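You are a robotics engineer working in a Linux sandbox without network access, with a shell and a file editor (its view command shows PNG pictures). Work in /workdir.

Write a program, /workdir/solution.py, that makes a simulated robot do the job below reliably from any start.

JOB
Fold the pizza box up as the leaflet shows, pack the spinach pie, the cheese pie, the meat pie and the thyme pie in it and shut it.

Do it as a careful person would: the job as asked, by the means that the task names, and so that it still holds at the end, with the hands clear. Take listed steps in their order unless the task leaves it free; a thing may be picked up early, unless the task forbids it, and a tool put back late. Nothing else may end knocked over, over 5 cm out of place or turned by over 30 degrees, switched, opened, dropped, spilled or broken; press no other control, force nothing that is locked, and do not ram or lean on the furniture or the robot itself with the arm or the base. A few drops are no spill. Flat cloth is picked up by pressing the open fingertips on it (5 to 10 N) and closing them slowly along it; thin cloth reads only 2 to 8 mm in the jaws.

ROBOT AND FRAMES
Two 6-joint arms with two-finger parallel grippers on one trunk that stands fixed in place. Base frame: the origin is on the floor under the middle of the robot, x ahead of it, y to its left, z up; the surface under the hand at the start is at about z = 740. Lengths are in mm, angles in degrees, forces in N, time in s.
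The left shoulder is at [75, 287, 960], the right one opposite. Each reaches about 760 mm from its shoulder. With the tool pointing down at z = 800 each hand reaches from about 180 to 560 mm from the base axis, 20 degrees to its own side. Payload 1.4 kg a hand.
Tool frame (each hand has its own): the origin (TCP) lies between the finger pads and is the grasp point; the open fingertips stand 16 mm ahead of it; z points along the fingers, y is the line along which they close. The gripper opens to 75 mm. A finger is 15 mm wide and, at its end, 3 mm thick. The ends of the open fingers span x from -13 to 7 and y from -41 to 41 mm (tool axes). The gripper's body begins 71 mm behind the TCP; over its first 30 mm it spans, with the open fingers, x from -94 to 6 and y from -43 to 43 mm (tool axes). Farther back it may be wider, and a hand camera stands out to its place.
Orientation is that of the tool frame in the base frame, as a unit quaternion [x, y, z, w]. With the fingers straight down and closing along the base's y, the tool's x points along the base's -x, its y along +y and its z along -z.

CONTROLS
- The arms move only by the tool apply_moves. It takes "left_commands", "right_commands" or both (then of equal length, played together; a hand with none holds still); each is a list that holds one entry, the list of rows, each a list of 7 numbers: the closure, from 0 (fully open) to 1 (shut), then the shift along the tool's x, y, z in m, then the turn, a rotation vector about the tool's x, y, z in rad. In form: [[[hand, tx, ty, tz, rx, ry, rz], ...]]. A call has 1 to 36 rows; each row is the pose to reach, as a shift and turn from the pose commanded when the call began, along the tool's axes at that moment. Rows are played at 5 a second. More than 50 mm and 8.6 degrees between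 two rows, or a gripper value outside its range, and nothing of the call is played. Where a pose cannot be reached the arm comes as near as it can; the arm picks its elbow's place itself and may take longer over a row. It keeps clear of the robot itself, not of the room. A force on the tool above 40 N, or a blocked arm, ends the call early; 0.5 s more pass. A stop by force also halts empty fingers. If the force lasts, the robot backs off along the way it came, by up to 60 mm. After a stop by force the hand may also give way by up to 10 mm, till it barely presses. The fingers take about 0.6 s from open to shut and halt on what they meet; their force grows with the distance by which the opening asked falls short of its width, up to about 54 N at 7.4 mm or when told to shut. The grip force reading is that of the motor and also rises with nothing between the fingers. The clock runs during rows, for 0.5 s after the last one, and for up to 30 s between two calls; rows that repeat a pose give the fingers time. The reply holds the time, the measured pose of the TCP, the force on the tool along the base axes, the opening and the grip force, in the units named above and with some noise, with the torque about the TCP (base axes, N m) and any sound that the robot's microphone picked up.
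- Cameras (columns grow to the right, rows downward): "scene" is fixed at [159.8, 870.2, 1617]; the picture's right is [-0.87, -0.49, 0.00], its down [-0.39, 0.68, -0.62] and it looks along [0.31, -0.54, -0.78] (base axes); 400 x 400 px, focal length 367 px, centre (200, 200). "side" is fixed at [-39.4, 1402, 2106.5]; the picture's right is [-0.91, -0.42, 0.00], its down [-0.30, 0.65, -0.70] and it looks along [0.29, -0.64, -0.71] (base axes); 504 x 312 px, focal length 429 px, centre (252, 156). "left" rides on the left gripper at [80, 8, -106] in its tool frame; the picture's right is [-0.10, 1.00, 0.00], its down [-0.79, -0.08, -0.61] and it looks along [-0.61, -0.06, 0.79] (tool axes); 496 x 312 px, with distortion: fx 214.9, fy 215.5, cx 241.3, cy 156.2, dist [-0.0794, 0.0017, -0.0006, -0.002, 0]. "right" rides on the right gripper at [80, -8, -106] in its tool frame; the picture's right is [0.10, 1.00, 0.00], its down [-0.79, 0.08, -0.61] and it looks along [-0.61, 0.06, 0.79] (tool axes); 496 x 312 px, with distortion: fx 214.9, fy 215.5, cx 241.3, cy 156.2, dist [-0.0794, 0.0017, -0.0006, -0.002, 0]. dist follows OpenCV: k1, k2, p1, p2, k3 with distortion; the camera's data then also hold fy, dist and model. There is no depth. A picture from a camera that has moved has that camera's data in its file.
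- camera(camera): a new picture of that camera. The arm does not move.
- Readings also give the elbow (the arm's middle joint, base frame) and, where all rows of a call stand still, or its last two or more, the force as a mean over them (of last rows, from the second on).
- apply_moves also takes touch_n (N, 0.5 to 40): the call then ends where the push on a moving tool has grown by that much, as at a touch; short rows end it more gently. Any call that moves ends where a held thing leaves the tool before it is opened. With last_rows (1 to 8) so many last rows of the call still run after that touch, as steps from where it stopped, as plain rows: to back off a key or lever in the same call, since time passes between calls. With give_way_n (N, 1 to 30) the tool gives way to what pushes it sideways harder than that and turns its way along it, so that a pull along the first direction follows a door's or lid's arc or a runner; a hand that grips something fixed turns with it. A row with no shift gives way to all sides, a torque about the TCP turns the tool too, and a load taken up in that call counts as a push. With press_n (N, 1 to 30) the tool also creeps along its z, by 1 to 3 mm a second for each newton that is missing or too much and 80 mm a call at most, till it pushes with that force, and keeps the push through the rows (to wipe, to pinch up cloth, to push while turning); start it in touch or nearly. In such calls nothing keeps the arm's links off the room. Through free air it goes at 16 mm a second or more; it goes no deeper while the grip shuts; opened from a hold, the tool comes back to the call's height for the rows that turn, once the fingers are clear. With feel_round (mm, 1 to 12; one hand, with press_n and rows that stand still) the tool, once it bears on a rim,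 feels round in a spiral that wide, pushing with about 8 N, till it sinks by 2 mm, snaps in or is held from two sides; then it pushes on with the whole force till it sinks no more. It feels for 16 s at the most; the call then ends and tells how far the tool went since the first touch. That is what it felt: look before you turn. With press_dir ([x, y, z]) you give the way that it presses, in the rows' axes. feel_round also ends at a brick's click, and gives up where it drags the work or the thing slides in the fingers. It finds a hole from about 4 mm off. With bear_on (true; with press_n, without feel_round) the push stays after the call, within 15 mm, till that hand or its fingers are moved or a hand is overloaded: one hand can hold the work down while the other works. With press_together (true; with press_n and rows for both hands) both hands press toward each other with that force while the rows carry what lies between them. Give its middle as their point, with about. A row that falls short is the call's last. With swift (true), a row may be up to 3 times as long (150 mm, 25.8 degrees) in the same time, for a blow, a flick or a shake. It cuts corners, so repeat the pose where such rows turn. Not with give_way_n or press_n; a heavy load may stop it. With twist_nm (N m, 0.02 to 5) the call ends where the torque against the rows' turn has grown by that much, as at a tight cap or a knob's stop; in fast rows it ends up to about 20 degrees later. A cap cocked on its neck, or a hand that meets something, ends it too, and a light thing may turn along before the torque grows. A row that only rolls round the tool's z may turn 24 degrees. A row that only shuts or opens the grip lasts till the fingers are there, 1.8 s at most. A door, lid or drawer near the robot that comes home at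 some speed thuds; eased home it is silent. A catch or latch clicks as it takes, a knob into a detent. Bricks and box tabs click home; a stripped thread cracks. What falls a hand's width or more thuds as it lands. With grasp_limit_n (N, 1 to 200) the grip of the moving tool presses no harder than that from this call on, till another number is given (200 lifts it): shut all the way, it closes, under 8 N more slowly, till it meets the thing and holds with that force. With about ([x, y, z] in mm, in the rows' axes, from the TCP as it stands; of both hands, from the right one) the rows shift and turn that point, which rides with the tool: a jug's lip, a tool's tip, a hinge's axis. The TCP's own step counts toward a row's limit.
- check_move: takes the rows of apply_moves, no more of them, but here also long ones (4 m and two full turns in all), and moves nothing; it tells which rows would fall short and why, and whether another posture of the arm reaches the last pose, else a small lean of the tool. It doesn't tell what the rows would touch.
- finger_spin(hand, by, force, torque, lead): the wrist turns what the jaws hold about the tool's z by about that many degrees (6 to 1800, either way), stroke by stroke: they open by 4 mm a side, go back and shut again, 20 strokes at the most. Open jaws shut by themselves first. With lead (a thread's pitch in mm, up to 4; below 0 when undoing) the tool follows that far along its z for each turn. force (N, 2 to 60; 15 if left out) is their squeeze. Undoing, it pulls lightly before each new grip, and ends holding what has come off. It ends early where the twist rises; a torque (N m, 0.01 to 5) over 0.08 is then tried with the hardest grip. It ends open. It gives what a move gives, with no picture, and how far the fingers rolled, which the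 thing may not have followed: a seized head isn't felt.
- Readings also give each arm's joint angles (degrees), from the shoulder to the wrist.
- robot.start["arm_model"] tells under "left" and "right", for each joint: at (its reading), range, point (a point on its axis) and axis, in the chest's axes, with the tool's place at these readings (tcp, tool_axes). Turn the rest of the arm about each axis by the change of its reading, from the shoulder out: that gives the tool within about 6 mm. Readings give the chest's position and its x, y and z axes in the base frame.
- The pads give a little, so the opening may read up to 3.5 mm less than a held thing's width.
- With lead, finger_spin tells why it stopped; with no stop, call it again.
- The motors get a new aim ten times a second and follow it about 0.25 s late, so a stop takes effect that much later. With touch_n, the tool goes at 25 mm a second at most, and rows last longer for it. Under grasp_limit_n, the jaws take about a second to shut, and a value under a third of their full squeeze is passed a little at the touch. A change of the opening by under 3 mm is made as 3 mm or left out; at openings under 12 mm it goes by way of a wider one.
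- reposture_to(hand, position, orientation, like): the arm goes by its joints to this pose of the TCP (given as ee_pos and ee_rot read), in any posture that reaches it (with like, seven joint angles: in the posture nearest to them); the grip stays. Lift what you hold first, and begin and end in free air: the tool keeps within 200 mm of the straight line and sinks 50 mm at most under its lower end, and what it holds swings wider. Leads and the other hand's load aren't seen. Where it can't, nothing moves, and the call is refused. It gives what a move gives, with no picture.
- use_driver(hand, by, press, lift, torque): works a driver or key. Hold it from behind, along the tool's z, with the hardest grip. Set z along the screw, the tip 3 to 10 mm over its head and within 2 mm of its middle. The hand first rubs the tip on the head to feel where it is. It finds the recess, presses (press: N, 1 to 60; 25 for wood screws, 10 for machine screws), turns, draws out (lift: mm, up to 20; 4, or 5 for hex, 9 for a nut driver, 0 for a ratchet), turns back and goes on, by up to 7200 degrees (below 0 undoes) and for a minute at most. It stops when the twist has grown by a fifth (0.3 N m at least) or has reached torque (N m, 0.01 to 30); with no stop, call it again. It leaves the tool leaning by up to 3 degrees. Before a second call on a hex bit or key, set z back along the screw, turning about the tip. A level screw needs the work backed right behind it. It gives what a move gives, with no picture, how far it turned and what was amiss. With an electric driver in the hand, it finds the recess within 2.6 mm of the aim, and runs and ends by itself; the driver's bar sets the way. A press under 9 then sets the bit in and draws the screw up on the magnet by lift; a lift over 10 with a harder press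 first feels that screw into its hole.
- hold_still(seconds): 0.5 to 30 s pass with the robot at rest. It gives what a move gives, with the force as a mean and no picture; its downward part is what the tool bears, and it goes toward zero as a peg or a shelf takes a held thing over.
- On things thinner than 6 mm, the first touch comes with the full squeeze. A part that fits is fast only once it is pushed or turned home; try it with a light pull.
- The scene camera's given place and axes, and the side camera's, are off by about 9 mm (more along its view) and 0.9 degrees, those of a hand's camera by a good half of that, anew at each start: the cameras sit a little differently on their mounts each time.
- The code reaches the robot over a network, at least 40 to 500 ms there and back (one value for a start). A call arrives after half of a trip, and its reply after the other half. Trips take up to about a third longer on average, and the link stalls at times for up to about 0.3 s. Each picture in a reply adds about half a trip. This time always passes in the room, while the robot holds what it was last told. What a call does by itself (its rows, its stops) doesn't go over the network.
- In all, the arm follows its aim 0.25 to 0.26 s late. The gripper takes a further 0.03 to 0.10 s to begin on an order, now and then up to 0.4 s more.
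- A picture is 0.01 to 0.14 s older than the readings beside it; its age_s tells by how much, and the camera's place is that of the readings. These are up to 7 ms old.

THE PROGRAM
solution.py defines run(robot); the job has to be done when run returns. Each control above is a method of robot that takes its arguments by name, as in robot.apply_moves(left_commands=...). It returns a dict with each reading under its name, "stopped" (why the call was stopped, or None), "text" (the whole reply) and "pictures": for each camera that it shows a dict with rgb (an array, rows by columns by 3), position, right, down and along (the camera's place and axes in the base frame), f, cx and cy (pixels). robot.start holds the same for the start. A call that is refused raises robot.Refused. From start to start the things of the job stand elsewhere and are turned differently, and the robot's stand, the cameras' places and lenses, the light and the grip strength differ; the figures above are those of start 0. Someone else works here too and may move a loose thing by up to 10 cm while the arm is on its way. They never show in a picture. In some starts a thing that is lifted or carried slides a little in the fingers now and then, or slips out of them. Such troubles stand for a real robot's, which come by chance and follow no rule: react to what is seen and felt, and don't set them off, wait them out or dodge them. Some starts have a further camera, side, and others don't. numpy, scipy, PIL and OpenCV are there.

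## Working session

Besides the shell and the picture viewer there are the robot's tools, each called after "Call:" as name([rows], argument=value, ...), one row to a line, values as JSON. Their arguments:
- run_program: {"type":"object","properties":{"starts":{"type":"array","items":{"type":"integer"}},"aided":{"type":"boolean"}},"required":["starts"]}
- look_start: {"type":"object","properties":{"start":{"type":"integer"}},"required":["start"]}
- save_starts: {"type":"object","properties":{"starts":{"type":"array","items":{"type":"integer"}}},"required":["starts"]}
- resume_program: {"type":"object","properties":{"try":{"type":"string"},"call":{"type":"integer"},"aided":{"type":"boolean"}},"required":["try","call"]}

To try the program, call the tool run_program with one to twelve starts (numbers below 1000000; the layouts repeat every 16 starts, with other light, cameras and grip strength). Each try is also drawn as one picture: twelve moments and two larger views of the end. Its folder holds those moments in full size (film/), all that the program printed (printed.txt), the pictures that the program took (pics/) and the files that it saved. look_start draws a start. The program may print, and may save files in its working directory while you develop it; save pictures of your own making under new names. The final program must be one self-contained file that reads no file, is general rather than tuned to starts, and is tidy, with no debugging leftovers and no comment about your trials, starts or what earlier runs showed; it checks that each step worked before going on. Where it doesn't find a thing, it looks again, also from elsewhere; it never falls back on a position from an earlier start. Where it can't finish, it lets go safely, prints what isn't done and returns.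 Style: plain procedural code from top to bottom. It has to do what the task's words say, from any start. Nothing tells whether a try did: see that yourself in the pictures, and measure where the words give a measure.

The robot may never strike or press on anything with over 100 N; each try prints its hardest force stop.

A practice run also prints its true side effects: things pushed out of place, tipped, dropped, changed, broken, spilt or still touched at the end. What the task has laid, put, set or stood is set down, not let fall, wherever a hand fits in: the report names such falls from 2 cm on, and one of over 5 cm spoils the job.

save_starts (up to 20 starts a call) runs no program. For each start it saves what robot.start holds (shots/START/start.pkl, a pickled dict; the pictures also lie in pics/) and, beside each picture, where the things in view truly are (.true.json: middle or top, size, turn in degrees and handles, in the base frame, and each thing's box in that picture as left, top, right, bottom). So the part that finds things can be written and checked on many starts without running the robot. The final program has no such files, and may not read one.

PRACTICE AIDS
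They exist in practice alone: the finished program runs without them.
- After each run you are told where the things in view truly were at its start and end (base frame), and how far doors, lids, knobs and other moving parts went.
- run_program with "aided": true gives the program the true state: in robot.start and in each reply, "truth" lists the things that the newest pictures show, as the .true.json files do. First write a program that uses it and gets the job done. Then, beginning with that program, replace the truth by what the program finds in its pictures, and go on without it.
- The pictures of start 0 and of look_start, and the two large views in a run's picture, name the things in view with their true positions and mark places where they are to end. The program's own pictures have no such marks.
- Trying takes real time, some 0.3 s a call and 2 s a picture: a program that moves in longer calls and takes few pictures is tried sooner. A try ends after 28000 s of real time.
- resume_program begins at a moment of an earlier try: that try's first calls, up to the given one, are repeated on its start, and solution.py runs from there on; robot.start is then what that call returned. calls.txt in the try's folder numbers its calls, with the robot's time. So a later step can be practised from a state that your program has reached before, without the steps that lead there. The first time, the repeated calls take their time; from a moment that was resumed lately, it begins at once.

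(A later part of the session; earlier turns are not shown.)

```bash
cd /workdir; sed -n 1,420p src/50_steps.py
```

```text
# ---------------------------------------------------------------- finding the box

def level(point, height):
    return np.array([point[0], point[1], TABLE + height])


def heading(job):
    return turn(UP, job.x[2])


def at(job, u, v, height):
    return heading(job) @ (u, v, 0) + (job.x[0], job.x[1], TABLE + height)


def supposing(job, views, changes):
    """A fit of the views with some numbers of the box's state set anew, each given as (index, spread, value)."""
    trial = SimpleNamespace(**{**vars(job), "x": job.x.copy(), "P": job.P.copy()})
    for change in changes:
        loosen(trial, *change)
    x, P, counts = fit_views(trial, views)
    met, shown = counts.sum(0)
    covered = sum(card_covered(job, view, x[BOX]) for view in views)
    return SimpleNamespace(x=x, P=P, share=met / max(shown, 1), merit=covered - 5 * (shown - met) - 250 * bool(changes))


def observe(job, *cameras, views=(), guesses=()):
    """Updates the estimate from new pictures, trying guesses at creases too. Tells if the box lay elsewhere."""
    views, before = [*views, *look(job, *cameras)], job.x[:3].copy()
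    fits = [supposing(job, views, changes) for changes in [[], *guesses]]
    if max(fit.share for fit in fits) < 0.7:
        views += look(job, *(camera for camera in ("scene", "side") if camera in job.robot.start["pictures"] and camera not in cameras))
        fits = [supposing(job, views, changes) for changes in [[], *guesses]]
        for place, score in [find_box(job, view) for view in views]:
            if score > 0.3:
                fits += [supposing(job, views, [*zip(range(3), (15, 15, 3), place), *changes]) for changes in [[], *guesses]]
    best = max(fits, key=lambda fit: fit.merit)
    LOGP('   fit', cameras, ' '.join('%.2f/%d' % (fit.share, fit.merit - fits[0].merit) for fit in fits), when=len(fits) > 1 + len(guesses) or best is not fits[0])
    job.x, job.P, job.share = best.x, best.P, best.share
    return np.linalg.norm((job.x[:3] - before) * (1, 1, 3)) > 30


def recheck(job, hand, guesses=()):
    """Looks once more from where a hand is about to start its work."""
    unsettle(job, 1.5, 0.3)
    if observe(job, hand, guesses=guesses):
        raise Failed("the box has moved")


def unsettle(job, shift, swing):
    """Lets the box's place be less sure, as after it has been touched."""
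    for index, spread in enumerate((shift, shift, swing)):
        loosen(job, index, spread)


def view_from(job, hand, target, distance, roll=0, least_lean=0):
    """Brings a hand to where its camera sees the target in the free half of its picture."""
    def poses_of(style):
        R = downward(job, hand, target, *style[:2])
        return [(target - R @ (style[2] * unit([-0.28, 0, 0.96]) + (80, 0, -106)), R, 75)]

    styles = [(lean, roll * share, distance + extra) for extra in (0, 60) for share in (1, 0.6, 0)
              for lean in range(least_lean, 61, 10)]
    style = choose(job, hand, styles, poses_of, 25)
    if style is None:
        return False
    travel(job, hand, *poses_of(style)[0])
    return True


def facing(job):
    """The quarter turn from the box's u axis that the left camera faces most nearly."""
    x = aimed_pose(job, "left")[1][:, 0] @ heading(job)
    return 90 * round(np.degrees(np.arctan2(-x[1], -x[0])) / 90)


def survey(job, *spots, way=None, distance=250, guesses=()):
    """Looks at the box around some points (u, v) with the left camera, facing this many degrees from its u axis."""
    hand, views, way = "left", [], facing(job) if way is None else way
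    for spot in spots:
        target = at(job, *spot, 0)
        away = target - job.arm[hand].points[0]
        roll = job.x[2] + way - np.degrees(np.arctan2(away[1], away[0]))
        view_from(job, hand, target, distance, (roll + 180) % 360 - 180)
        views += look(job, hand)
    observe(job, "scene", views=views, guesses=guesses)


def park(job, hand):
    view_from(job, hand, np.array([400.0, 430.0 if hand == "left" else -400.0, TABLE]), 350)


def calibrate(job, hand, sights):
    """Learns how an arm truly stands by looking at the box, with several guesses at its wrist while that is unsure."""
    pitch, yaw = PART[hand].start + 3, PART[hand].start + 4
    for u, v, distance, roll, lean in sights:
        if view_from(job, hand, at(job, u, v, 0), distance, roll, lean):
            views = look(job, hand)
            learn_mount(job, views[0])
            guesses = [[(pitch, 3, a), (yaw, 3, b)] for a in (-6, 0, 6) for b in (-5, 0, 5)]
            observe(job, views=views, guesses=guesses if job.P[yaw, yaw] > 2.5 ** 2 else ())


def felt_height(job, hand, local, height):
    """Learns from a point of the hand that rests on something at this height over the table."""
    p, R = pose(job, hand)
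    point, row = p + R @ local, np.zeros(len(job.x))
    row[PART[hand]] = error_effects(job.arm[hand], job.x[PART[hand]], job.q[hand], point)[2]
    miss = TABLE + height - point[2]
    if -7 < miss < 16:
        measure(job, row, miss, 0.8)


def touch_down(job, hand, p, R, opening, height):
    """Feels for a surface that should lie just under the fingertips at this pose. Tells if it is there."""
    follow(job, hand, [(p + 8 * UP, R, opening)], speed=8)
    settle(job, hand, p + 8 * UP, R, opening, within=1.5)
    for step in (11, 5, 5, 5, 5):
        before, (aim, axes) = pose(job, hand)[0][2], aimed_pose(job, hand)
        if follow(job, hand, [(aim - step * UP, axes, opening)], speed=3) or before - pose(job, hand)[0][2] < 0.4 * step:
            LOGP('   touch %.1f' % (pose(job, hand)[0][2] - p[2]))
            felt_height(job, hand, TIP, height)
            return True
    return False


def tap(job, hand, spot):
    """Tells whether the shut fingertips find the table at a spot."""
    def poses_of(lean):
        R = downward(job, hand, spot, lean, 0)
        return [(level(spot, rise) - R @ TIP, R, 0) for rise in (60, 0)]

    lean = choose(job, hand, (0, 12, 24, 34), poses_of, 10)
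    if lean is None:
        return False
    above, on = poses_of(lean)
    travel(job, hand, *above)
    found = touch_down(job, hand, *on, 0)
    follow(job, hand, [above], speed=14)
    return found


def feel_table_edge(job):
    """Taps the table before the blank, to learn how near to the robot the box may be slid."""
    frames = panel_frames(job.x[BOX])
    x, off, job.table_edge = 250, 250, job.x[0] - 118
    while job.table_edge - off > 12:
        y = next(y for y in range(int(job.x[1]) - 100, -900, -20) if from_card(frames, level((x, y), 0)) > 20)
        if tap(job, "left", level((x, y), 0)):
            job.table_edge = x
        else:
            off = x
        x = (off + job.table_edge) / 2
    LOGP('table edge', job.table_edge)


# ---------------------------------------------------------------- raising a flap that lies flat

WIDTH = {"near side": 53.2, "far side": 53.2, "near wing": 43.1, "far wing": 43.1, "flap": 44.3}
LEVEL_TILT = -2.4
DEPTH = {"near side": 22, "far side": 22, "near wing": 11.5, "far wing": 11.5, "flap": 16.3}
# Rows for which a crease is held over: walls and wings are to stay square, the flap to keep some spring.
LINGER = {"near side": 45, "far side": 50, "near wing": 45, "far wing": 45, "flap": 13}
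SIDE_PLACES, WING_PLACES = (0, -30, 30, -60, 60, -84, 84), (0, -40, 40)
PLACES = {"near side": SIDE_PLACES, "far side": SIDE_PLACES, "near wing": WING_PLACES, "far wing": WING_PLACES,
          "flap": (0, -30, 30, -58, 58)}


def hinge(job, name, along):
    """A point on a crease, and the level direction from there out over its flap."""
    parent, point, axis, _ = PANELS[name]
    R, t = (part[NAMES.index(parent)] for part in panel_frames(job.x[BOX]))
    axis = np.array([*axis, 0.0])
    return R @ ((*point, 0) + along * axis) + t, unit(cross(UP, R @ axis))


def rising(out, degrees):
    return out * np.cos(np.radians(degrees)) + UP * np.sin(np.radians(degrees))


def jaws(out, side, tilt, inner_tip, opening):
    """The pose with one fingertip at a point and the other further out, the hand tilted inward."""
    R = tool_axes(rising(out, tilt - 90), side * rising(out, tilt))
    return inner_tip + rising(out, tilt) * opening / 2 - R @ TIP, R


def flap_site(job, name, tilts, overhang, last_pose):
    """Where along a flap, which way round and how far tilted the left hand can work on it, or None."""
    def site_of(style):
        crease, out = hinge(job, name, style[0])
        return SimpleNamespace(hand="left", name=name, along=style[0], side=style[1], tilt=style[2],
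                               crease=crease, out=out, extra=0.0)

    def poses_of(style):
        site = site_of(style)
        tip, wide, last = last_pose(site)
        return [(*jaws(site.out, site.side, 0, tip + 70 * UP, wide), wide),
                (*jaws(site.out, site.side, -3, tip, wide), wide), last]

    places = [along for along in PLACES[name] if hinge(job, name, along)[0][0] > job.table_edge - overhang]
    for tilt in tilts:
        style = choose(job, "left", [(along, side, tilt) for along in places for side in (1, -1)], poses_of)
        if style:
            return site_of(style)
    return None


def pinning_site(job, name, tilts, inset, gap):
    def last_pose(site):
        tip = site.crease - inset * site.out
        wide = min(75, inset + 8 + WIDTH[name] * np.cos(np.radians(job.x[CREASE[name]])))
        return tip, wide, (*jaws(site.out, site.side, site.tilt, tip, gap), gap)

    return flap_site(job, name, tilts, -8, last_pose)


def clamping_site(job, name, tilts):
    def last_pose(site):
        wide = WIDTH[name] * np.cos(np.radians(job.x[CREASE[name]])) + 18
        return site.crease - 12 * site.out, wide, (*fork_pose(site, grip_depth(job, name), 92 + site.tilt, 2 + site.tilt), 3)

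    return flap_site(job, name, tilts, 28, last_pose)


def straddle(job, site, spare, wide):
    """Sets one fingertip a little beyond a flap's edge and the other on the card inside its crease."""
    hand, name = site.hand, site.name
    for above in (True, False):
        site.crease, site.out = hinge(job, name, site.along)
        angle = np.radians(job.x[CREASE[name]])
        site.reach = WIDTH[name] * np.cos(angle) + HALF_CARD * np.sin(angle)
        site.tip = site.crease + (site.reach + spare - wide) * site.out + HALF_CARD * UP
        p, R = jaws(site.out, site.side, LEVEL_TILT, site.tip, wide)
        if above:
            travel(job, hand, p + (WIDTH[name] * np.sin(angle) + 45) * UP, R, wide)
            recheck(job, hand)
    follow(job, hand, [(p + 6 * UP, R, wide)], speed=12, grasp_limit_n=200)
    settle(job, hand, p + 6 * UP, R, wide, within=1.2)
    aim, axes = aimed_pose(job, hand)
    follow(job, hand, [(aim - 11 * UP, axes, wide)], speed=3)
    felt_height(job, hand, TIP, 1.2)


def pinned(job, site, tilt, gap, newtons, slant, share=0.0):
    """The pose to command for the inner fingertip to pin the card down, pushing inward by a share of that."""
    force = -newtons * ((1 + site.extra) * UP + slant * site.out)
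    return bearing(job, site.hand, *jaws(site.out, site.side, tilt, site.tip, gap), force, site.tip + share * gap * site.out)


def pin(job, site, tilt, gap, newtons, slant, share, opening):
    """Pins the card down, and makes up for what the push then lacks."""
    follow(job, site.hand, [(*pinned(job, site, tilt, gap, newtons, slant, share), opening)], speed=14, rest=2)
    site.extra = float(np.clip(site.extra + 1 - (force_on(job, site.hand)[2] + 1.5) / newtons, -0.2, 0.3))


def leave(job, site, tilt, gap):
    """Eases off a flap, lets it spring back and rises."""
    hand, out, side = site.hand, site.out, site.side
    follow(job, hand, [(*pinned(job, site, tilt, 75, 6, 0), 75)], speed=14, rest=2)
    follow(job, hand, [(*jaws(out, side, tilt, site.tip + 5 * UP, 75), 75)], speed=20, spin=6, rest=0)


def pinch_flap(job, site, inset):
    """Pinches a low flap's edge against a fingertip that pins the card, and tilts it up. Tells if it held."""
    hand, start = site.hand, job.x[CREASE[site.name]]
    wide = min(75, WIDTH[site.name] + inset + 10)
    straddle(job, site, 4.5, wide)
    gap = min(wide - 8, site.reach + inset)
    follow(job, hand, [(*pinned(job, site, LEVEL_TILT, wide, 11, 0.33, 0.45), wide)], speed=14, rest=0)
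    site.tip = site.crease + (site.reach - gap) * site.out + HALF_CARD * UP
    follow(job, hand, [(*pinned(job, site, LEVEL_TILT, gap, 11, 0.33, 0.45), gap - 1)], rest=4)
    pin(job, site, LEVEL_TILT, gap, 25, 0.2, 0.1, gap - 1)
    follow(job, hand, [(*pinned(job, site, LEVEL_TILT, gap, 25, 0.2, 0.1), 0)], rest=3, grasp_limit_n=20)
    held, last = opening_of(job, hand) > WIDTH[site.name] - 12, 0
    if held:
        way = [(*pinned(job, site, tilt, gap, np.interp(tilt, (22, 45), (25, 16)), np.interp(tilt, (18, 45), (0.2, -0.3)), -0.2), 0)
               for tilt in np.linspace(0, site.tilt, int(site.tilt / 2.5))]
        stopped = follow(job, hand, way, speed=30, spin=6, rest=25)
        held, last = not stopped and opening_of(job, hand) > WIDTH[site.name] - 16, site.tilt
    DEBUG(job, site, 'pinch')
    leave(job, site, last, gap)
    follow(job, hand, [(*jaws(site.out, site.side, 0, site.tip + 65 * UP, 75), 75)], speed=14, spin=6)
    loosen(job, CREASE[site.name], 6, max(start, 0.65 * (site.tilt + start + inset / 2 - 12) if held else 8))
    unsettle(job, 4, 1.2)
    return held


def fork_pose(site, depth, angle, tilt):
    """The pose whose outer pad has a flap's edge that deep, while the inner fingertip rides on its face."""
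    out, width, slant = site.out, WIDTH[site.name], np.radians(angle - tilt)
    gap = min(width * np.cos(slant), depth / np.tan(slant)) + 3 * np.sin(slant)
    edge = site.crease + width * rising(out, angle) + HALF_CARD * np.sin(slant) * rising(out, tilt)
    return jaws(out, site.side, tilt, edge + depth * rising(out, tilt - 90) - gap * rising(out, tilt), gap)


def grip_depth(job, name):
    return min(DEPTH[name], WIDTH[name] * np.sin(np.radians(job.x[CREASE[name]])) - HALF_CARD)


def press_flap(job, site, radius):
    """Parts the jaws a little round a leaning flap, and presses it right down with the outer fingertip."""
    def pressed(angle, newtons, opening):
        tip = site.crease + radius * rising(site.out, angle) + HALF_CARD * rising(site.out, angle - 90)
        p, R = jaws(site.out, site.side, site.tilt, tip - opening * rising(site.out, site.tilt), opening)
        return (*bearing(job, site.hand, p, R, -newtons * (UP + 0.3 * site.out), tip), opening)

    first = 90 + site.tilt
    follow(job, site.hand, [(*pressed(first, 7, 3)[:2], 0)], speed=14, rest=1)
    follow(job, site.hand, [pressed(first, 8, 13)], rest=2, sliding=True)
    DEBUG(job, site, 'parted')
    way = [pressed(first + (152 - first) * share, 8 + 5 * share, 13) for share in np.linspace(0, 1, 7)]
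    follow(job, site.hand, way, speed=14, rest=LINGER[site.name], sliding=True)
    DEBUG(job, site, 'pressed')
    follow(job, site.hand, [pressed(first, 6, 13), pressed(first, 2, 13)], speed=14, rest=0, sliding=True)


def stand_flap(job, site):
    """Shuts the jaws on a flap that is part way up, which stands it between them, and tilts it inward."""
    hand = site.hand
    straddle(job, site, 7, min(75, WIDTH[site.name] * np.cos(np.radians(job.x[CREASE[site.name]])) + 18))
    start, depth, bend = job.x[CREASE[site.name]], grip_depth(job, site.name), 87 + site.tilt
    way = [(*fork_pose(site, depth, angle, 0), 0) for angle in np.linspace(start, 90, 20)]
    if start > 30:
        follow(job, hand, [(*way[0][:2], job.grip[hand])], rest=0)
    follow(job, hand, way[:1], rest=4, grasp_limit_n=22)
    follow(job, hand, way[1:], rest=2)
    held = 0.8 < opening_of(job, hand) < 9
    way = [fork_pose(site, depth, 90 + tilt, tilt) for tilt in np.arange(site.tilt, -1, -3.0)[::-1]]
    if held:
        further = (36 if start < 50 else 30) <= site.tilt < 60
        follow(job, hand, [(p - 3 * UP, R, 0) for p, R in way], speed=14, rest=LINGER[site.name] if site.tilt > 60 else 25, grasp_limit_n=50)
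        DEBUG(job, site, 'stand')
        if further:
            press_flap(job, site, WIDTH[site.name] - depth)
            bend = 150
        follow(job, hand, [(p, R, job.grip[hand]) for p, R in way[::-2]], speed=25, spin=6.5, rest=0, sliding=True)
    follow(job, hand, [(*way[0], 55)], rest=3)
    follow(job, hand, [(way[0][0] + 45 * UP, way[0][1], 55)], speed=14)
    loosen(job, CREASE[site.name], 8, max(start, rest_angle(bend)) if held else start)
    for ear in (name for name in NAMES if PANELS[name][0] == site.name):
        loosen(job, CREASE[ear], 8, min(job.x[CREASE[ear]], -8 * (bend > 140)))
    unsettle(job, 6, 2)


def rest_angle(bend):
    """The angle that a crease springs back to after it has been held bent for some seconds."""
    return 0.63 * bend - 5


def raise_flap(job, name, least, place=None):
    """Works a flap up stage by stage, with the box kept near a place, till it stays at the least angle or more."""
    point, axis = np.array(PANELS[name][1:3])
    spots = [point * (1, 0.9) + out * np.array([-axis[1], axis[0]]) for out in (50, -110)]
    for attempt in range(10):
        angle = job.x[CREASE[name]]
        if angle >= least:
            return
        least -= 2 * (angle > least - 10)
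        if place:
            shift_box(job, place, [point * (1.25 if angle < 19 else 0.85, 1)])
        if angle < 19:
            deep = angle < 3.5 and attempt > 0
            site = pinning_site(job, name, *(((17,), 20, 70) if deep else ((45, 40, 35, 30, 22), 2, WIDTH[name])))
            site and pinch_flap(job, site, 24 if deep else 2)
        elif site := clamping_site(job, name, (62, 48, 42, 37, 33, 30, 22, 12)):
            stand_flap(job, site)
        if not site:
            raise Failed("the %s is out of reach" % name)
        angles = np.clip(job.x[CREASE[name]] + np.array([-30, 30]), 3, 85)
        survey(job, *spots, guesses=[[(CREASE[name], 8, angle)] for angle in angles])
        AFTER(job, name)
    raise Failed("the %s does not stay up" % name)


# ---------------------------------------------------------------- moving and holding the box

def room_at(job, place):
    """The room that the box would have there, to the tray and to whatever stands beyond it."""
    points = placed(panel_frames(np.r_[place, job.x[3:17]]), EDGE_PANEL, EDGE_POINT)
    return min(job.far_limit - points[:, 0].max(), from_tray(job.tray, points) - 12)


def support_at(job, place, needs):
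    """How far onto the table the box's middle strip and some further points (u, v) of it would lie there."""
    points = np.array([(-45, -100), (-45, 350), *needs])
    return (points @ turn(UP, place[2])[0, :2]).min() + place[0] - job.table_edge


def best_place(job, wish, needs):
    """The place nearest to the wish that the box can slide to."""
    now = job.x[:3]
    needed = min(0, room_at(job, now) - 2)
    steps = np.stack(np.meshgrid(np.arange(-120, 121, 8), np.arange(0, 300, 12), (-12, -6, 0, 6, 12)), -1).reshape(-1, 3)
    for step in sorted(steps, key=lambda step: np.linalg.norm(step * (2, 1, 6))):
        place = wish + step
        if support_at(job, place, needs) >= 12 and room_at(job, place) >= 0 and \
                all(room_at(job, now + share * (place - now)) >= needed for share in np.linspace(0.1, 0.9, 9)):
            return place
    return now.copy()


def wall_grip(place, u, v, side, rise, lean=0):
    B = turn(UP, place[2])
    R = B @ turn((1, 0, 0), -lean) @ tool_axes(-UP, (side, 0, 0))
    return B @ (u, v, 0) + (place[0], place[1], TABLE + 28 + rise) - R @ TIP, R


def shift_box(job, wish, needs=()):
    """Slides the box by a standing side wall to the best place near the wish, or beside it after a setback."""
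    wish = np.add(wish, ((0.0, 0, 0), (0, 0, 0), (14, 36, -2), (-6, -30, 4))[job.setbacks % 4])
    for _ in range(3):
        goal = best_place(job, wish, needs)
        if np.linalg.norm((goal - job.x[:3]) * (1, 0.6, 4)) < 16 and support_at(job, job.x[:3], needs) > 2:
            return
        styles = [(name, v, side) for v in (40, 0, 70, -40) for name in ("near side", "far side") for side in (1, -1)
                  if job.x[CREASE[name]] > 45]

        def poses_of(style):
            u = PANELS[style[0]][1][0]
            return [(*wall_grip(place, u, *style[1:], rise), 56) for place in (job.x[:3], goal) for rise in (50, 0)]
```

```bash
cd /workdir; cat ep.py; sed -n 420,862p src/50_steps.py
```

```text
import sys
def pie_truth(job,name):
    for cam in('right','scene'):
        look(job,cam)
        for t in job.robot.cam.get('truth') or []:
            if t['name']==name+' pie': return t
def approach(job,name):
    hand='right'; place,others=see_pie(job,name,job.tray[:2]); floor=TRAY_FLOOR
    wide=74 if name=='spinach' else 68
    way,point,lean=grip_style(job,pie_ways(name,place),floor,wide,others,[10,0,8,16,22,28,34,40])
    travel(job, hand, *pie_grip(point, floor, way, lean, 70), 75)
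    seen, score = find_pie(job, look(job, hand)[0], name, place[:2], 25, floor)
    way, point = min(pie_ways(name, seen if PIES[name][1] else np.r_[seen[:2], way]), key=lambda option: abs((option[0] - way + 180) % 360 - 180))
    follow(job, hand, [(*pie_grip(point, floor, way, lean, 26), wide)], speed=12, grasp_limit_n=200)
    settle(job, hand, *pie_grip(point, floor, way, lean, 26), wide, within=1.5)
    grip = pie_grip(point, floor, way, lean, 0)
    touch_down(job, hand, *grip, wide, floor + 0.5 + 4 * np.sin(np.radians(lean)))
    follow(job, hand, [(grip[0] + UP, grip[1], wide)], rest=0)
    settle(job, hand, *grip, wide, within=1.5)
    return way,grip,wide
def step(job,o,rest=3,**k):
    s=move_jaws(job,'right',o,rest,**k)
    return '%.1f/%.1f%s'%(opening_of(job,'right'),job.reading['right_grip_force'],'L' if s else '')
def run(robot):
    out=sys.stdout; sys.stdout=open('log.txt','w',buffering=1); res=[]
    job=spy_begin(robot); find_blank(job); park(job,'left')
    calibrate(job, "right", [(0, -150, 330, 0, 0), (0, -170, 280, 40, 10)]); locate_tray(job)
    for name in ('thyme','cheese','meat','spinach'):
        way,grip,wide=approach(job,name); t0=pie_truth(job,name); o=[]
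        w=54.5 if name=='spinach' else 48.6
        for k,lim in enumerate((1.5,1.5,1.5,2.0,2.0)):
            off=turn(UP,way)@(0,(0,3,-3,0,0)[k],0)
            settle(job,'right',grip[0]+off,grip[1],wide,within=1.5)
            o.append('| '+step(job,0,14,grasp_limit_n=lim))
            st=follow(job,'right',[(grip[0]+off+14*UP,grip[1],0)],speed=5,rest=4); t=pie_truth(job,name)
            o.append('%.1f/%.1f%s z%.0f'%(opening_of(job,'right'),job.reading['right_grip_force'],'L'*bool(st),t['centre'][2]-t0['centre'][2]))
            follow(job,'right',[(grip[0]+off+2*UP,grip[1],0)],speed=5); step(job,wide,5)
        step(job,wide,5,grasp_limit_n=200); follow(job,'right',[(grip[0]+70*UP,grip[1],wide)])
        res.append(name+' '+' '.join(o))
    dump(); sys.stdout=out; print('\n'.join(res))

        style = choose(job, "left", styles, poses_of)
        if style is None:
            raise Failed("no wall to slide the box by is in reach")
        name, v, side = style
        u = PANELS[name][1][0]
        top = u + np.sign(u) * 30 * np.cos(np.radians(job.x[CREASE[name]]))
        travel(job, "left", *wall_grip(job.x[:3], top, v, side, 55), 56)
        recheck(job, "left")
        start = job.x[:3].copy()
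        follow(job, "left", [(*wall_grip(start, top, v, side, 0), 56)], grasp_limit_n=40)
        follow(job, "left", [(*wall_grip(start, u, v, side, 0), 0)], rest=6)
        if 0.8 < opening_of(job, "left") < 6:
            follow(job, "left", [(*wall_grip(start + share * (goal - start), u, v, side, 4), 0)
                                 for share in np.linspace(0, 1, 9)], speed=8, spin=2)
            settle(job, "left", *wall_grip(goal, u, v, side, 2), 0, within=3)
            for index in range(3):
                loosen(job, index, 0.1, goal[index])
        p, R = aimed_pose(job, "left")
        follow(job, "left", [(p, R, 56)], rest=3)
        follow(job, "left", [(p + 55 * UP, R, 56)], speed=14)
        unsettle(job, 6, 2)
        loosen(job, CREASE[name], 2)
        survey(job, (0, 30))
        LOGP('shift', style, goal, job.x[:3])


def hold_box(job, hand, spots, way, leans, newtons):
    """Presses the box down with both fingertips of a hand, which point this many degrees from its u axis."""
    ahead = heading(job) @ turn(UP, way)[:, 0]

    def poses_of(style):
        R = tool_axes(rising(ahead, style[1] - 90), style[2] * cross(UP, ahead))
        return [(at(job, *style[0], 3 + rise) - R @ TIP, R, 36) for rise in (70, 0)]

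    style = choose(job, hand, [(spot, lean, side) for spot in spots for lean in leans for side in (1, -1)], poses_of, 15)
    if style is None:
        raise Failed("the %s hand finds no place to hold the box" % hand)
    above, (p, R, _) = poses_of(style)
    travel(job, hand, *above)
    recheck(job, hand)
    follow(job, hand, [(p + 5 * UP, R, 36)], speed=12, rest=0)
    follow(job, hand, [(p - 5 * UP, R, 36)], speed=3, rest=0)
    for _ in range(3):
        follow(job, hand, [(*pressing(job, hand, p, R, newtons, p + R @ TIP), 36)], rest=2)
        if force_on(job, hand)[2] > 0.7 * newtons:
            return [above, (p + 6 * UP, R, 36)]
        p = p - 5 * UP
    raise Failed("the %s hand does not find the box under it" % hand)


def facing_from(job, hand, u, v):
    """The direction from an arm's foot to a point of the box, in degrees from its u axis."""
    away = (at(job, u, v, 0) - job.arm[hand].points[0]) @ heading(job)
    return np.degrees(np.arctan2(away[1], away[0]))


def let_go(job, hand, hold):
    follow(job, hand, hold[::-1], speed=12)
    unsettle(job, 2, 0.5)


# ---------------------------------------------------------------- the ears

def ear_grip(job, name, style, angle, rise):
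    """The pose with the jaws round an ear that is bent by this angle, and the wrist near its crease."""
    (u, v), (side, slant, _) = np.sign(PANELS[name][1]), style
    lean = 30 * np.cos(np.radians(job.x[CREASE[PANELS[name][0]]])) * max(0, 1 - angle / 60)
    way = heading(job) @ (-u * np.sin(np.radians(angle)), v * np.cos(np.radians(angle)), 0)
    R = tool_axes(rising(way, slant - 90), side * cross(way, UP))
    return at(job, u * (96.5 + lean), v * 98.3, 33 + rise) + 46 * way - R @ TIP, R


def fold_ear(job, name, bend=146):
    """Takes an ear between the jaws and turns it about its crease, far enough for it to stay square."""
    ear, wall = CREASE[name], CREASE[PANELS[name][0]]

    def poses_of(style):
        first = max(job.x[ear], -10) + style[2]
        return [(*ear_grip(job, name, style, angle, rise), 40) for angle, rise in ((first, 50), (first, 0), (50, 0), (100, 0), (bend, 0))]

    style = choose(job, "left", [(*grip, lead) for lead in (0, 15, 28) for grip in ((1, 0), (-1, 24), (-1, 12), (-1, 0))], poses_of, 12)
    if style is None:
        raise Failed("the %s is out of reach" % name)
    travel(job, "left", *poses_of(style)[0][:2], 75)
    recheck(job, "left", [[(ear, 6, job.x[ear] + change)] for change in (-18, 18)])
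    first = max(job.x[ear], -10) + style[2]
    wide = min(75, 44 + 1.4 * (first - job.x[ear]))
    follow(job, "left", [(*ear_grip(job, name, style, first, rise), wide) for rise in (45, 0)], grasp_limit_n=22)
    follow(job, "left", [(*ear_grip(job, name, style, first, 0), 0)], rest=7)
    held = 0.8 < opening_of(job, "left") < 6
    if held:
        follow(job, "left", [(*ear_grip(job, name, style, angle, 0), 0) for angle in np.linspace(first, bend, 24)], spin=7.5, rest=40)
        LOGP(name, style, '%.0f' % first, opening_of(job, "left"))
        held = 0.8 < opening_of(job, "left") < 6 and np.abs(job.aim["left"] - job.q["left"]).max() < 12
        first = rest_angle(bend)
        follow(job, "left", [(*ear_grip(job, name, style, angle, 0), 0) for angle in np.linspace(bend, first, 10)], spin=7.5)
        loosen(job, ear, 3, first)
    follow(job, "left", [(*ear_grip(job, name, style, first, 0), 26)], rest=3)
    follow(job, "left", [(*ear_grip(job, name, style, first, 50), 26)], speed=14)
    loosen(job, wall, 1.5, min(job.x[wall], 91) if held else job.x[wall])
    unsettle(job, 3, 1)
    observe(job, "left", "scene", guesses=[[(ear, 10, angle)] for angle in ((20, 55) if held else (-25, 0, 25, 55))])
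    if job.x[ear] < 70:
        raise Failed("the %s does not stay in" % name)


# ---------------------------------------------------------------- the front wall

def toward(degrees):
    """The direction of a panel, inward and upward, that has been turned this far up from lying flat."""
    return np.array([-np.cos(np.radians(degrees)), np.sin(np.radians(degrees))])


def stage(tip, force, tilt, opening):
    """The pushing fingertip's place and force (inward, up) from the front crease, the hand's tilt and its opening."""
    return SimpleNamespace(tip=np.array(tip, float), force=np.array(force, float), tilt=tilt, opening=opening)


def lifting_stage(front):
    bent = min(front / 16, 1)
    wall = front + 15 * bent
    face = max(wall, 65)
    edge = 53.2 * toward(front) + 6.7 * toward(front + 8 * bent) + 52 * toward(wall)
    force = bent * 2.3 * toward((front + wall) / 2 + 90) - 1.5 * unit(edge)
    return stage(edge - min(17, edge[1] - 3) * toward(face) - 2 * toward(face + 90), force, -40, 0)


def leaning_stage(tip, force, tilt):
    """A stage with the outer fingertip against the upright front wall."""
    return stage(tip, force, tilt, (tip[0] + HALF_CARD) / np.cos(np.radians(tilt)))


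ASTRIDE = [stage((22, 71), (0, 0), 0, 40), stage((22, 30), (0, 0), 0, 40), leaning_stage((28, 9), (2, -3), 0)]


def between(a, b):
    count = int(max(np.linalg.norm(b.tip - a.tip) / 5, abs(b.opening - a.opening) / 3.2, np.linalg.norm(b.force - a.force) / 2, 1))
    return [stage(*(x + (y - x) * (i + 1) / count for x, y in zip(vars(a).values(), vars(b).values()))) for i in range(count)]


def rolling_pose(job, style, stage, back=0.0):
    """The hand's pose at a stage of the roll, its push and the point where that acts."""
    along, side, swing = style
    crease, out = hinge(job, "front", along)
    point = crease + (back - stage.tip[0]) * out + stage.tip[1] * UP
    p, R = jaws(out, side, stage.tilt, point, stage.opening)
    lean = turn(out, swing)
    return point + lean @ (p - point), lean @ R, stage.force[1] * UP - stage.force[0] * out, point


def clamp_side(job):
    """Holds the near wall upright with the left hand. Gives the way out."""
    hand, u = "left", PANELS["near side"][1][0]
    top = u - 30 * np.cos(np.radians(job.x[CREASE["near side"]]))

    def poses_of(style):
        return [(*wall_grip(job.x[:3], top, style[0], 1, rise, style[1]), 50) for rise in (60, 0)]

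    style = choose(job, hand, [(v, lean) for lean in (14, 7, 0) for v in (45, 60, 25)], poses_of, 15)
    if style is None:
        raise Failed("the near wall is out of reach")
    travel(job, hand, *poses_of(style)[0])
    recheck(job, hand)
    above, low = poses_of(style)
    follow(job, hand, [low], grasp_limit_n=200)
    p, R = wall_grip(job.x[:3], u, style[0], 1, 0, style[1])
    follow(job, hand, [(p, R, 0)], rest=6)
    if not 0.5 < opening_of(job, hand) < 6:
        raise Failed("the left hand does not find the near wall")
    loosen(job, CREASE["near side"], 1, 90)
    unsettle(job, 4, 1.5)
    return [above, (p, R, 50), (p, R, 50), (p, R, 0)]


def weigh_down(job, hold):
    """Presses the box onto the table by the wall in the left hand. That has to stay plumb:
    leaning in it would catch the inner wall's edge, and leaning out it would lift its ear."""
    hand, (p, R, _) = "left", hold[-1]
    follow(job, hand, [(p, R, 0), (*bearing(job, hand, p, R, -24 * UP, p + R @ TIP), 0)], speed=6, spin=2, rest=2)
    for _ in range(3):
        inward = np.degrees(np.arcsin(-pose(job, hand)[1][2, 1])) - 0.3
        LOGP('   plumb %.1f' % inward)
        if abs(inward) < 0.5:
            break
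        aim, axes = aimed_pose(job, hand)
        follow(job, hand, [(aim, turn(heading(job)[:, 1], -inward) @ axes, 0)])


def arch_stage(outer_tip, push):
    """A stage with the wide open jaws astride a front wall that is half rolled."""
    return stage(outer_tip + 75 * toward(130), (push, 0), -50, 75)


def get_under(job, style, first, hold):
    """Tips the box up by the left hand's hold, and slips the right fingertips under the edge of its flat front."""
    hand = "right"
    p, R = rolling_pose(job, style, first, 18)[:2]
    follow(job, hand, [(p + 20 * UP, R, 0)])
    touch_down(job, hand, p - (p + R @ TIP)[2] * UP + (TABLE + 2.8) * UP, R, 0, 2.8)
    p, R = hold[-1][:2]
    tip, pivot = turn(heading(job)[:, 0], -5), at(job, 0, 110, 0)
    follow(job, "left", [(pivot + tip @ (p - pivot) + 8 * UP, tip @ R, 0)], speed=6, spin=2, rest=2)
    under = rolling_pose(job, style, first, -2)[:2]
    follow(job, hand, [(*under, 0)], speed=6)
    settle(job, hand, *under, 0, within=2)


def roll_through(job, style, stages):
    way = []
    for step in (step for a, b in zip(stages, stages[1:]) for step in between(a, b)):
        p, R, force, point = rolling_pose(job, style, step)
        way.append((*bearing(job, "right", p, R, force, point), step.opening))
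    follow(job, "right", way, speed=14, spin=5, rest=2, sliding=True, grasp_limit_n=200)
    TELL(job, 'plan %s %.0f' % (to_box(job, point)[1:], step.opening), "right", 'front top inner fs')


def roll_front(job, hold):
    """Lifts the front wall by the edge of its inner wall and rolls that over the ears. Gives the hand's style."""
    hand = "right"
    front, bent = job.x[CREASE["front"]], job.x[CREASE["top"]] + job.x[CREASE["inner"]]
    lift = [lifting_stage(angle) for angle in np.arange(7, 52, 4.0) if angle >= min(front - 8, 40)]
    over = [stage((-32, 82), (2.4, 0.3), -40, 25), stage((-16, 83), (2.2, 0), -40, 45), stage((0, 84), (2.2, 0), -40, 56),
            stage((10, 84), (5, -0.5), -40, 56), stage((18, 81), (6.5, -2.5), -40, 56), stage((26, 75), (4.5, -3.5), -40, 56)]
    if bent > 48:
        lift, over = [arch_stage((-40, 28), 0)], [arch_stage((-20, 32), 4), arch_stage((-1.5, 32), 7)]
    down = [stage((27, 66), (2.5, -4.5), -40, 56), stage((26, 56), (2, -7), -40, 54), stage((26, 46), (2.5, -9), -36, 48),
            leaning_stage((30, 40), (4, -9), -26), leaning_stage((31, 33), (4, -7), -16), leaning_stage((29, 23), (3, -4), -5),
            leaning_stage((28, 9), (2, -3), 0)]
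    if front > 80:
        lift, over, down = ([step] for step in ASTRIDE)

    def poses_of(style):
        return [(*rolling_pose(job, style, step)[:2], step.opening) for step in lift[::3] + over + down + ASTRIDE[:1]]

    styles = [(along, side, swing) for swing in (0, 15, 28) for along in (0, 22, -22) for side in (1, -1)]
    style = choose(job, hand, styles, poses_of, 8)
    LOGP('roll', style, front, bent, style and ease(job, hand, poses_of(style)))
    if style is None:
        raise Failed("the front wall is out of reach")
    p, R = rolling_pose(job, style, lift[0], 18)[:2]
    travel(job, hand, p + 70 * UP, R, lift[0].opening)
    recheck(job, hand)
    if front < 12:
        get_under(job, style, lift[0], hold)
    else:
        follow(job, hand, [(*rolling_pose(job, style, lift[0], 18)[:2], lift[0].opening)])
    weigh_down(job, hold)
    roll_through(job, style, lift[:1] + lift + over)
    roll_through(job, style, over[-1:] + down)
    keep(job, 'down')
    return style


def squeeze_front(job, style):
    """Shuts the jaws low down on the rolled front wall, and pushes it down between the pads."""
    hand = "right"
    for hardest in (11, 13, 15):
        pushes = [leaning_stage((28, 9), (2, -newtons), 0) for newtons in (3, hardest)]
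        roll_through(job, style, pushes[:1] + pushes)
        roll_through(job, style, pushes[::-1] + [leaning_stage((9, 9), (1, 0), 0)])
        follow(job, hand, [(*pose(job, hand), job.grip[hand])], speed=14, sliding=True)
        move_jaws(job, hand, 0, 6, grasp_limit_n=200, sliding=True)
        TELL(job, 'squeezed', hand, 'front top inner')
        if opening_of(job, hand) < 12:
            break
    if not 6 < opening_of(job, hand) < 12:
        raise Failed("the inner wall does not go down")
    move_jaws(job, hand, 0, 7, grasp_limit_n=22, sliding=True)
    resume(job, hand)
    p, R = pose(job, hand)
    follow(job, hand, [(*pressing(job, hand, p, R, 27, p + R @ TIP), 0)], rest=5, speed=4, sliding=True)
    TELL(job, 'pushed', hand, 'front top inner')
    follow(job, hand, [(*pose(job, hand), 0)], speed=14, sliding=True)
    resume(job, hand)


def press_ridge(job, inward):
    """Presses the shut fingertips on the front wall's ridge, a little inward of where the jaws now have the wall."""
    hand = "right"
    p, R = pose(job, hand)
    p = p + (TABLE + 57 - (p + R @ TIP)[2]) * UP + inward * heading(job)[:, 1]
    move_jaws(job, hand, 34, 3, grasp_limit_n=200)
    follow(job, hand, [(p + 12 * UP, R, 34)])
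    move_jaws(job, hand, 0, 3)
    settle(job, hand, p + 6 * UP, R, 0, tries=3)
    nudge(job, hand, -9 * UP)
    TELL(job, 'over', hand, 'front top inner')
    follow(job, hand, [(*pressing(job, hand, p, R, 28, p + R @ TIP), 0)], speed=7, rest=20)
    TELL(job, 'ridge', hand, 'front top inner')
    follow(job, hand, [(p, R, 0), (p + 14 * UP, R, 0)], speed=12)
    move_jaws(job, hand, 40, 3)


def latch_front(job, style):
    for attempt, inward in enumerate((1.8, 3.5, 0.5)):
        if attempt:
            roll_through(job, style, ASTRIDE)
        squeeze_front(job, style)
        press_ridge(job, inward)
        if job.clicks >= 2:
            return
    raise Failed("the front wall's tabs do not click home")


# ---------------------------------------------------------------- the lid

LID_GUESSES = [[(CREASE["back"], 6, back), (CREASE["lid"], 8, lid)] for back, lid in ((85, 72), (70, 45), (52, 20), (33, 8))]


def lid_point(job, back, lid, local):
    """Where a point of the lid, given as on the flat blank, is at these angles of the back wall and the lid."""
    box = job.x[BOX].copy()
    box[CREASE["back"]], box[CREASE["lid"]] = back, lid
    return placed(panel_frames(box), [NAMES.index("lid")], np.array([local], float))[0]


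def raise_back(job):
    """Takes the lid by a wing and swings it up till the back wall stands."""
    hand = "left"

    def top(style):
        return min(92, style[2][1] + 70)

    def grip(style, angle, rise=0.0):
        name, v, leans = style
        R = heading(job) @ turn((1, 0, 0), np.interp(angle, (0, top(style)), leans)) @ tool_axes(-UP, (1, 0, 0))
        return lid_point(job, angle, 0, (PANELS[name][1][0], v, 19)) - R @ (TIP + (0, 0, rise)), R

    def poses_of(style):
        return [(*grip(style, angle, rise), 40) for angle, rise in ((0, 50), (0, 0), (45, 0), (top(style), 0), (44, 55))]

    styles = [(name, v, (first, last)) for last in (26, 20, 14, 7, 0) for first in (-12, 0)
              for name in ("near wing", "far wing") for v in (270, 245)]
    style = choose(job, hand, styles, poses_of, 5)
    if style is None:
        raise Failed("the lid's wings are out of reach")
    travel(job, hand, *grip(style, 0, 50), 40)
    recheck(job, hand)
    follow(job, hand, [(*grip(style, 0), 40)], grasp_limit_n=20)
    follow(job, hand, [(*grip(style, 0), 0)], rest=6)
    if not 0.8 < opening_of(job, hand) < 6:
        raise Failed("the left hand does not find the lid's wing")
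    follow(job, hand, [(*grip(style, angle), 0) for angle in np.linspace(0, top(style), 19)], speed=18, spin=6, rest=45)
    TELL(job, 'back 90 %s' % (style,), hand, 'back lid fw nw flap')
    follow(job, hand, [(*grip(style, angle), 0) for angle in np.linspace(top(style), 44, 9)], speed=18, spin=6)
    follow(job, hand, [(*grip(style, 44), 30)], rest=3)
    follow(job, hand, [(*grip(style, 44, 55), 30)], speed=14)
    loosen(job, CREASE["back"], 6, 30)
    loosen(job, CREASE["lid"], 4, -1)


def poking_pose(job, style, inward, height):
    """The right hand's shut fingers, pointing into the box, with their end at a place from the front crease."""
    along, side, lean, swing = style
    crease, out = hinge(job, "front", along)
    ahead = turn(UP, -swing) @ -out
    R = tool_axes(rising(ahead, lean - 90), side * rising(ahead, lean))
    return crease - inward * out + height * UP - R @ TIP, R


def guard_front(job):
    """Sets the right fingertips before the front wall, so that the box can't slide away."""
    styles = [(0, side, lean, swing) for lean in (62, 55) for swing in (10, 25) for side in (1, -1)]
    style = choose(job, "right", styles, lambda style: [(*poking_pose(job, style, *place), 0) for place in
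                                                        ((-40, 85), (-4, 42), (22, 61))], 12)
    if style is None:
        raise Failed("the front wall is out of reach")
    travel(job, "right", *poking_pose(job, style, -40, 85), 0)
    recheck(job, "right")
    follow(job, "right", [(*poking_pose(job, style, -14, 42), 0)], grasp_limit_n=200)
    settle(job, "right", *poking_pose(job, style, -14, 42), 0, within=1.5)
    aim, axes = aimed_pose(job, "right")
    follow(job, "right", [(aim + 9 * heading(job)[:, 1], axes, 0)], speed=5)
    LOGP('guard', style)
    return style


def shut_lid(job, guard):
    """Pushes the lid over from behind with the fingertips, tucks its flap in and presses it home."""
    hand = "left"
    start = job.x[CREASE["back"]], min(job.x[CREASE["lid"]], 60)

    def push(style, back, lid, off=0.0):
        out, lean = np.array(style) * np.interp(lid, (35, 72), (1, 0.4))
        behind = heading(job)[:, 1]
        R = heading(job) @ turn((0, 1, 0), -out) @ turn((1, 0, 0), -lean) @ tool_axes(-UP, (0, 1, 0))
        slope = max(back + lid, 105 - lean)
        edge = lid_point(job, back, lid, (0, 349.7, -HALF_CARD))
        across = np.interp(slope, (90, 150), (3.5, 1.5)) * rising(behind, slope - 90) + off * behind
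        return edge - np.interp(lid, (20, 75), (25, 36)) * rising(behind, slope) + across - R @ TIP, R

    def pressed(lid, newtons):
        p, R = push(style, 90, lid)
        return (*bearing(job, hand, p, R, -newtons * UP, p + R @ TIP), 0)

    first = list(np.linspace(start, (90, max(6, start[1])), 10))
    first += [(90, lid) for lid in (*range(14, 70, 6), 73.5) if lid > start[1]]
    style = choose(job, hand, [(out, lean) for lean in (20, 12) for out in (28, 40)],
                   lambda style: [(*push(style, *angles, 25), 0) for angles in first[:1]])
    if style is None:
        raise Failed("the lid is out of reach")
    p, R = push(style, *start, 25)
    travel(job, hand, p + 70 * UP, R, 0)
    follow(job, hand, [(p, R, 0)], grasp_limit_n=200)
    stopped = follow(job, hand, [(*push(style, *angles), 0) for angles in first], speed=14)
    if stopped or np.linalg.norm(pose(job, hand)[0] - push(style, 90, 73.5)[0]) > 22:
        follow(job, hand, [(*push(style, *angles), 0) for angles in first[-5::-2]] + [(p, R, 0), (p + 70 * UP, R, 0)])
        raise Failed("the lid jams")
    settle(job, hand, *push(style, 90, 73.5), 0, within=1.5)
    TELL(job, 'lid 73.5 %s' % (style,), hand, 'back lid fw nw flap ns fs')
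    keep(job, 'rests')
    follow(job, "right", [(*poking_pose(job, guard, *place), 0) for place in ((-12, 42), (-12, 74))], speed=8)
    settle(job, "right", *poking_pose(job, guard, -12, 74), 0, within=1.5)
    nudge(job, "right", 27 * heading(job)[:, 1])
    settle(job, "right", *poking_pose(job, guard, 15, 74), 0, tries=1, within=2)
    TELL(job, 'poked', 'right', 'back lid flap')
    nudge(job, hand, push(style, 90, 76)[0] - push(style, 90, 73.5)[0])
    nudge(job, "right", -9 * UP - 2 * heading(job)[:, 1])
    nudge(job, hand, push(style, 90, 80)[0] - push(style, 90, 76)[0])
    TELL(job, 'lid in', hand, 'back lid flap')
    follow(job, "right", [(*poking_pose(job, guard, *place), 0) for place in ((-15, 66), (-50, 85))], speed=8)
    follow(job, hand, [pressed(lid, 3) for lid in (85, 88, 90)], speed=4)
    TELL(job, 'lid 90', hand, 'back lid fw nw flap')
    follow(job, hand, [pressed(90, 9)], speed=5, rest=65)
    p, R = push(style, 90, 90)
    follow(job, hand, [(p + 8 * UP, R, 0)], speed=5)
    follow(job, hand, [(p + 80 * UP, R, 0)])
    loosen(job, CREASE["back"], 2, 88)
    loosen(job, CREASE["lid"], 3, 91)
    unsettle(job, 4, 1)


def look_at_lid(job):
    """Looks at the box from well above it. Tells if the lid is down."""
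    back, lid = CREASE["back"], CREASE["lid"]
    loosen(job, back, 1)
    loosen(job, lid, 3)
    survey(job, (0, 0), way=0, distance=360, guesses=LID_GUESSES)
    park(job, "left")
    return job.x[back] + job.x[lid] > 176 and job.share > 0.8
```

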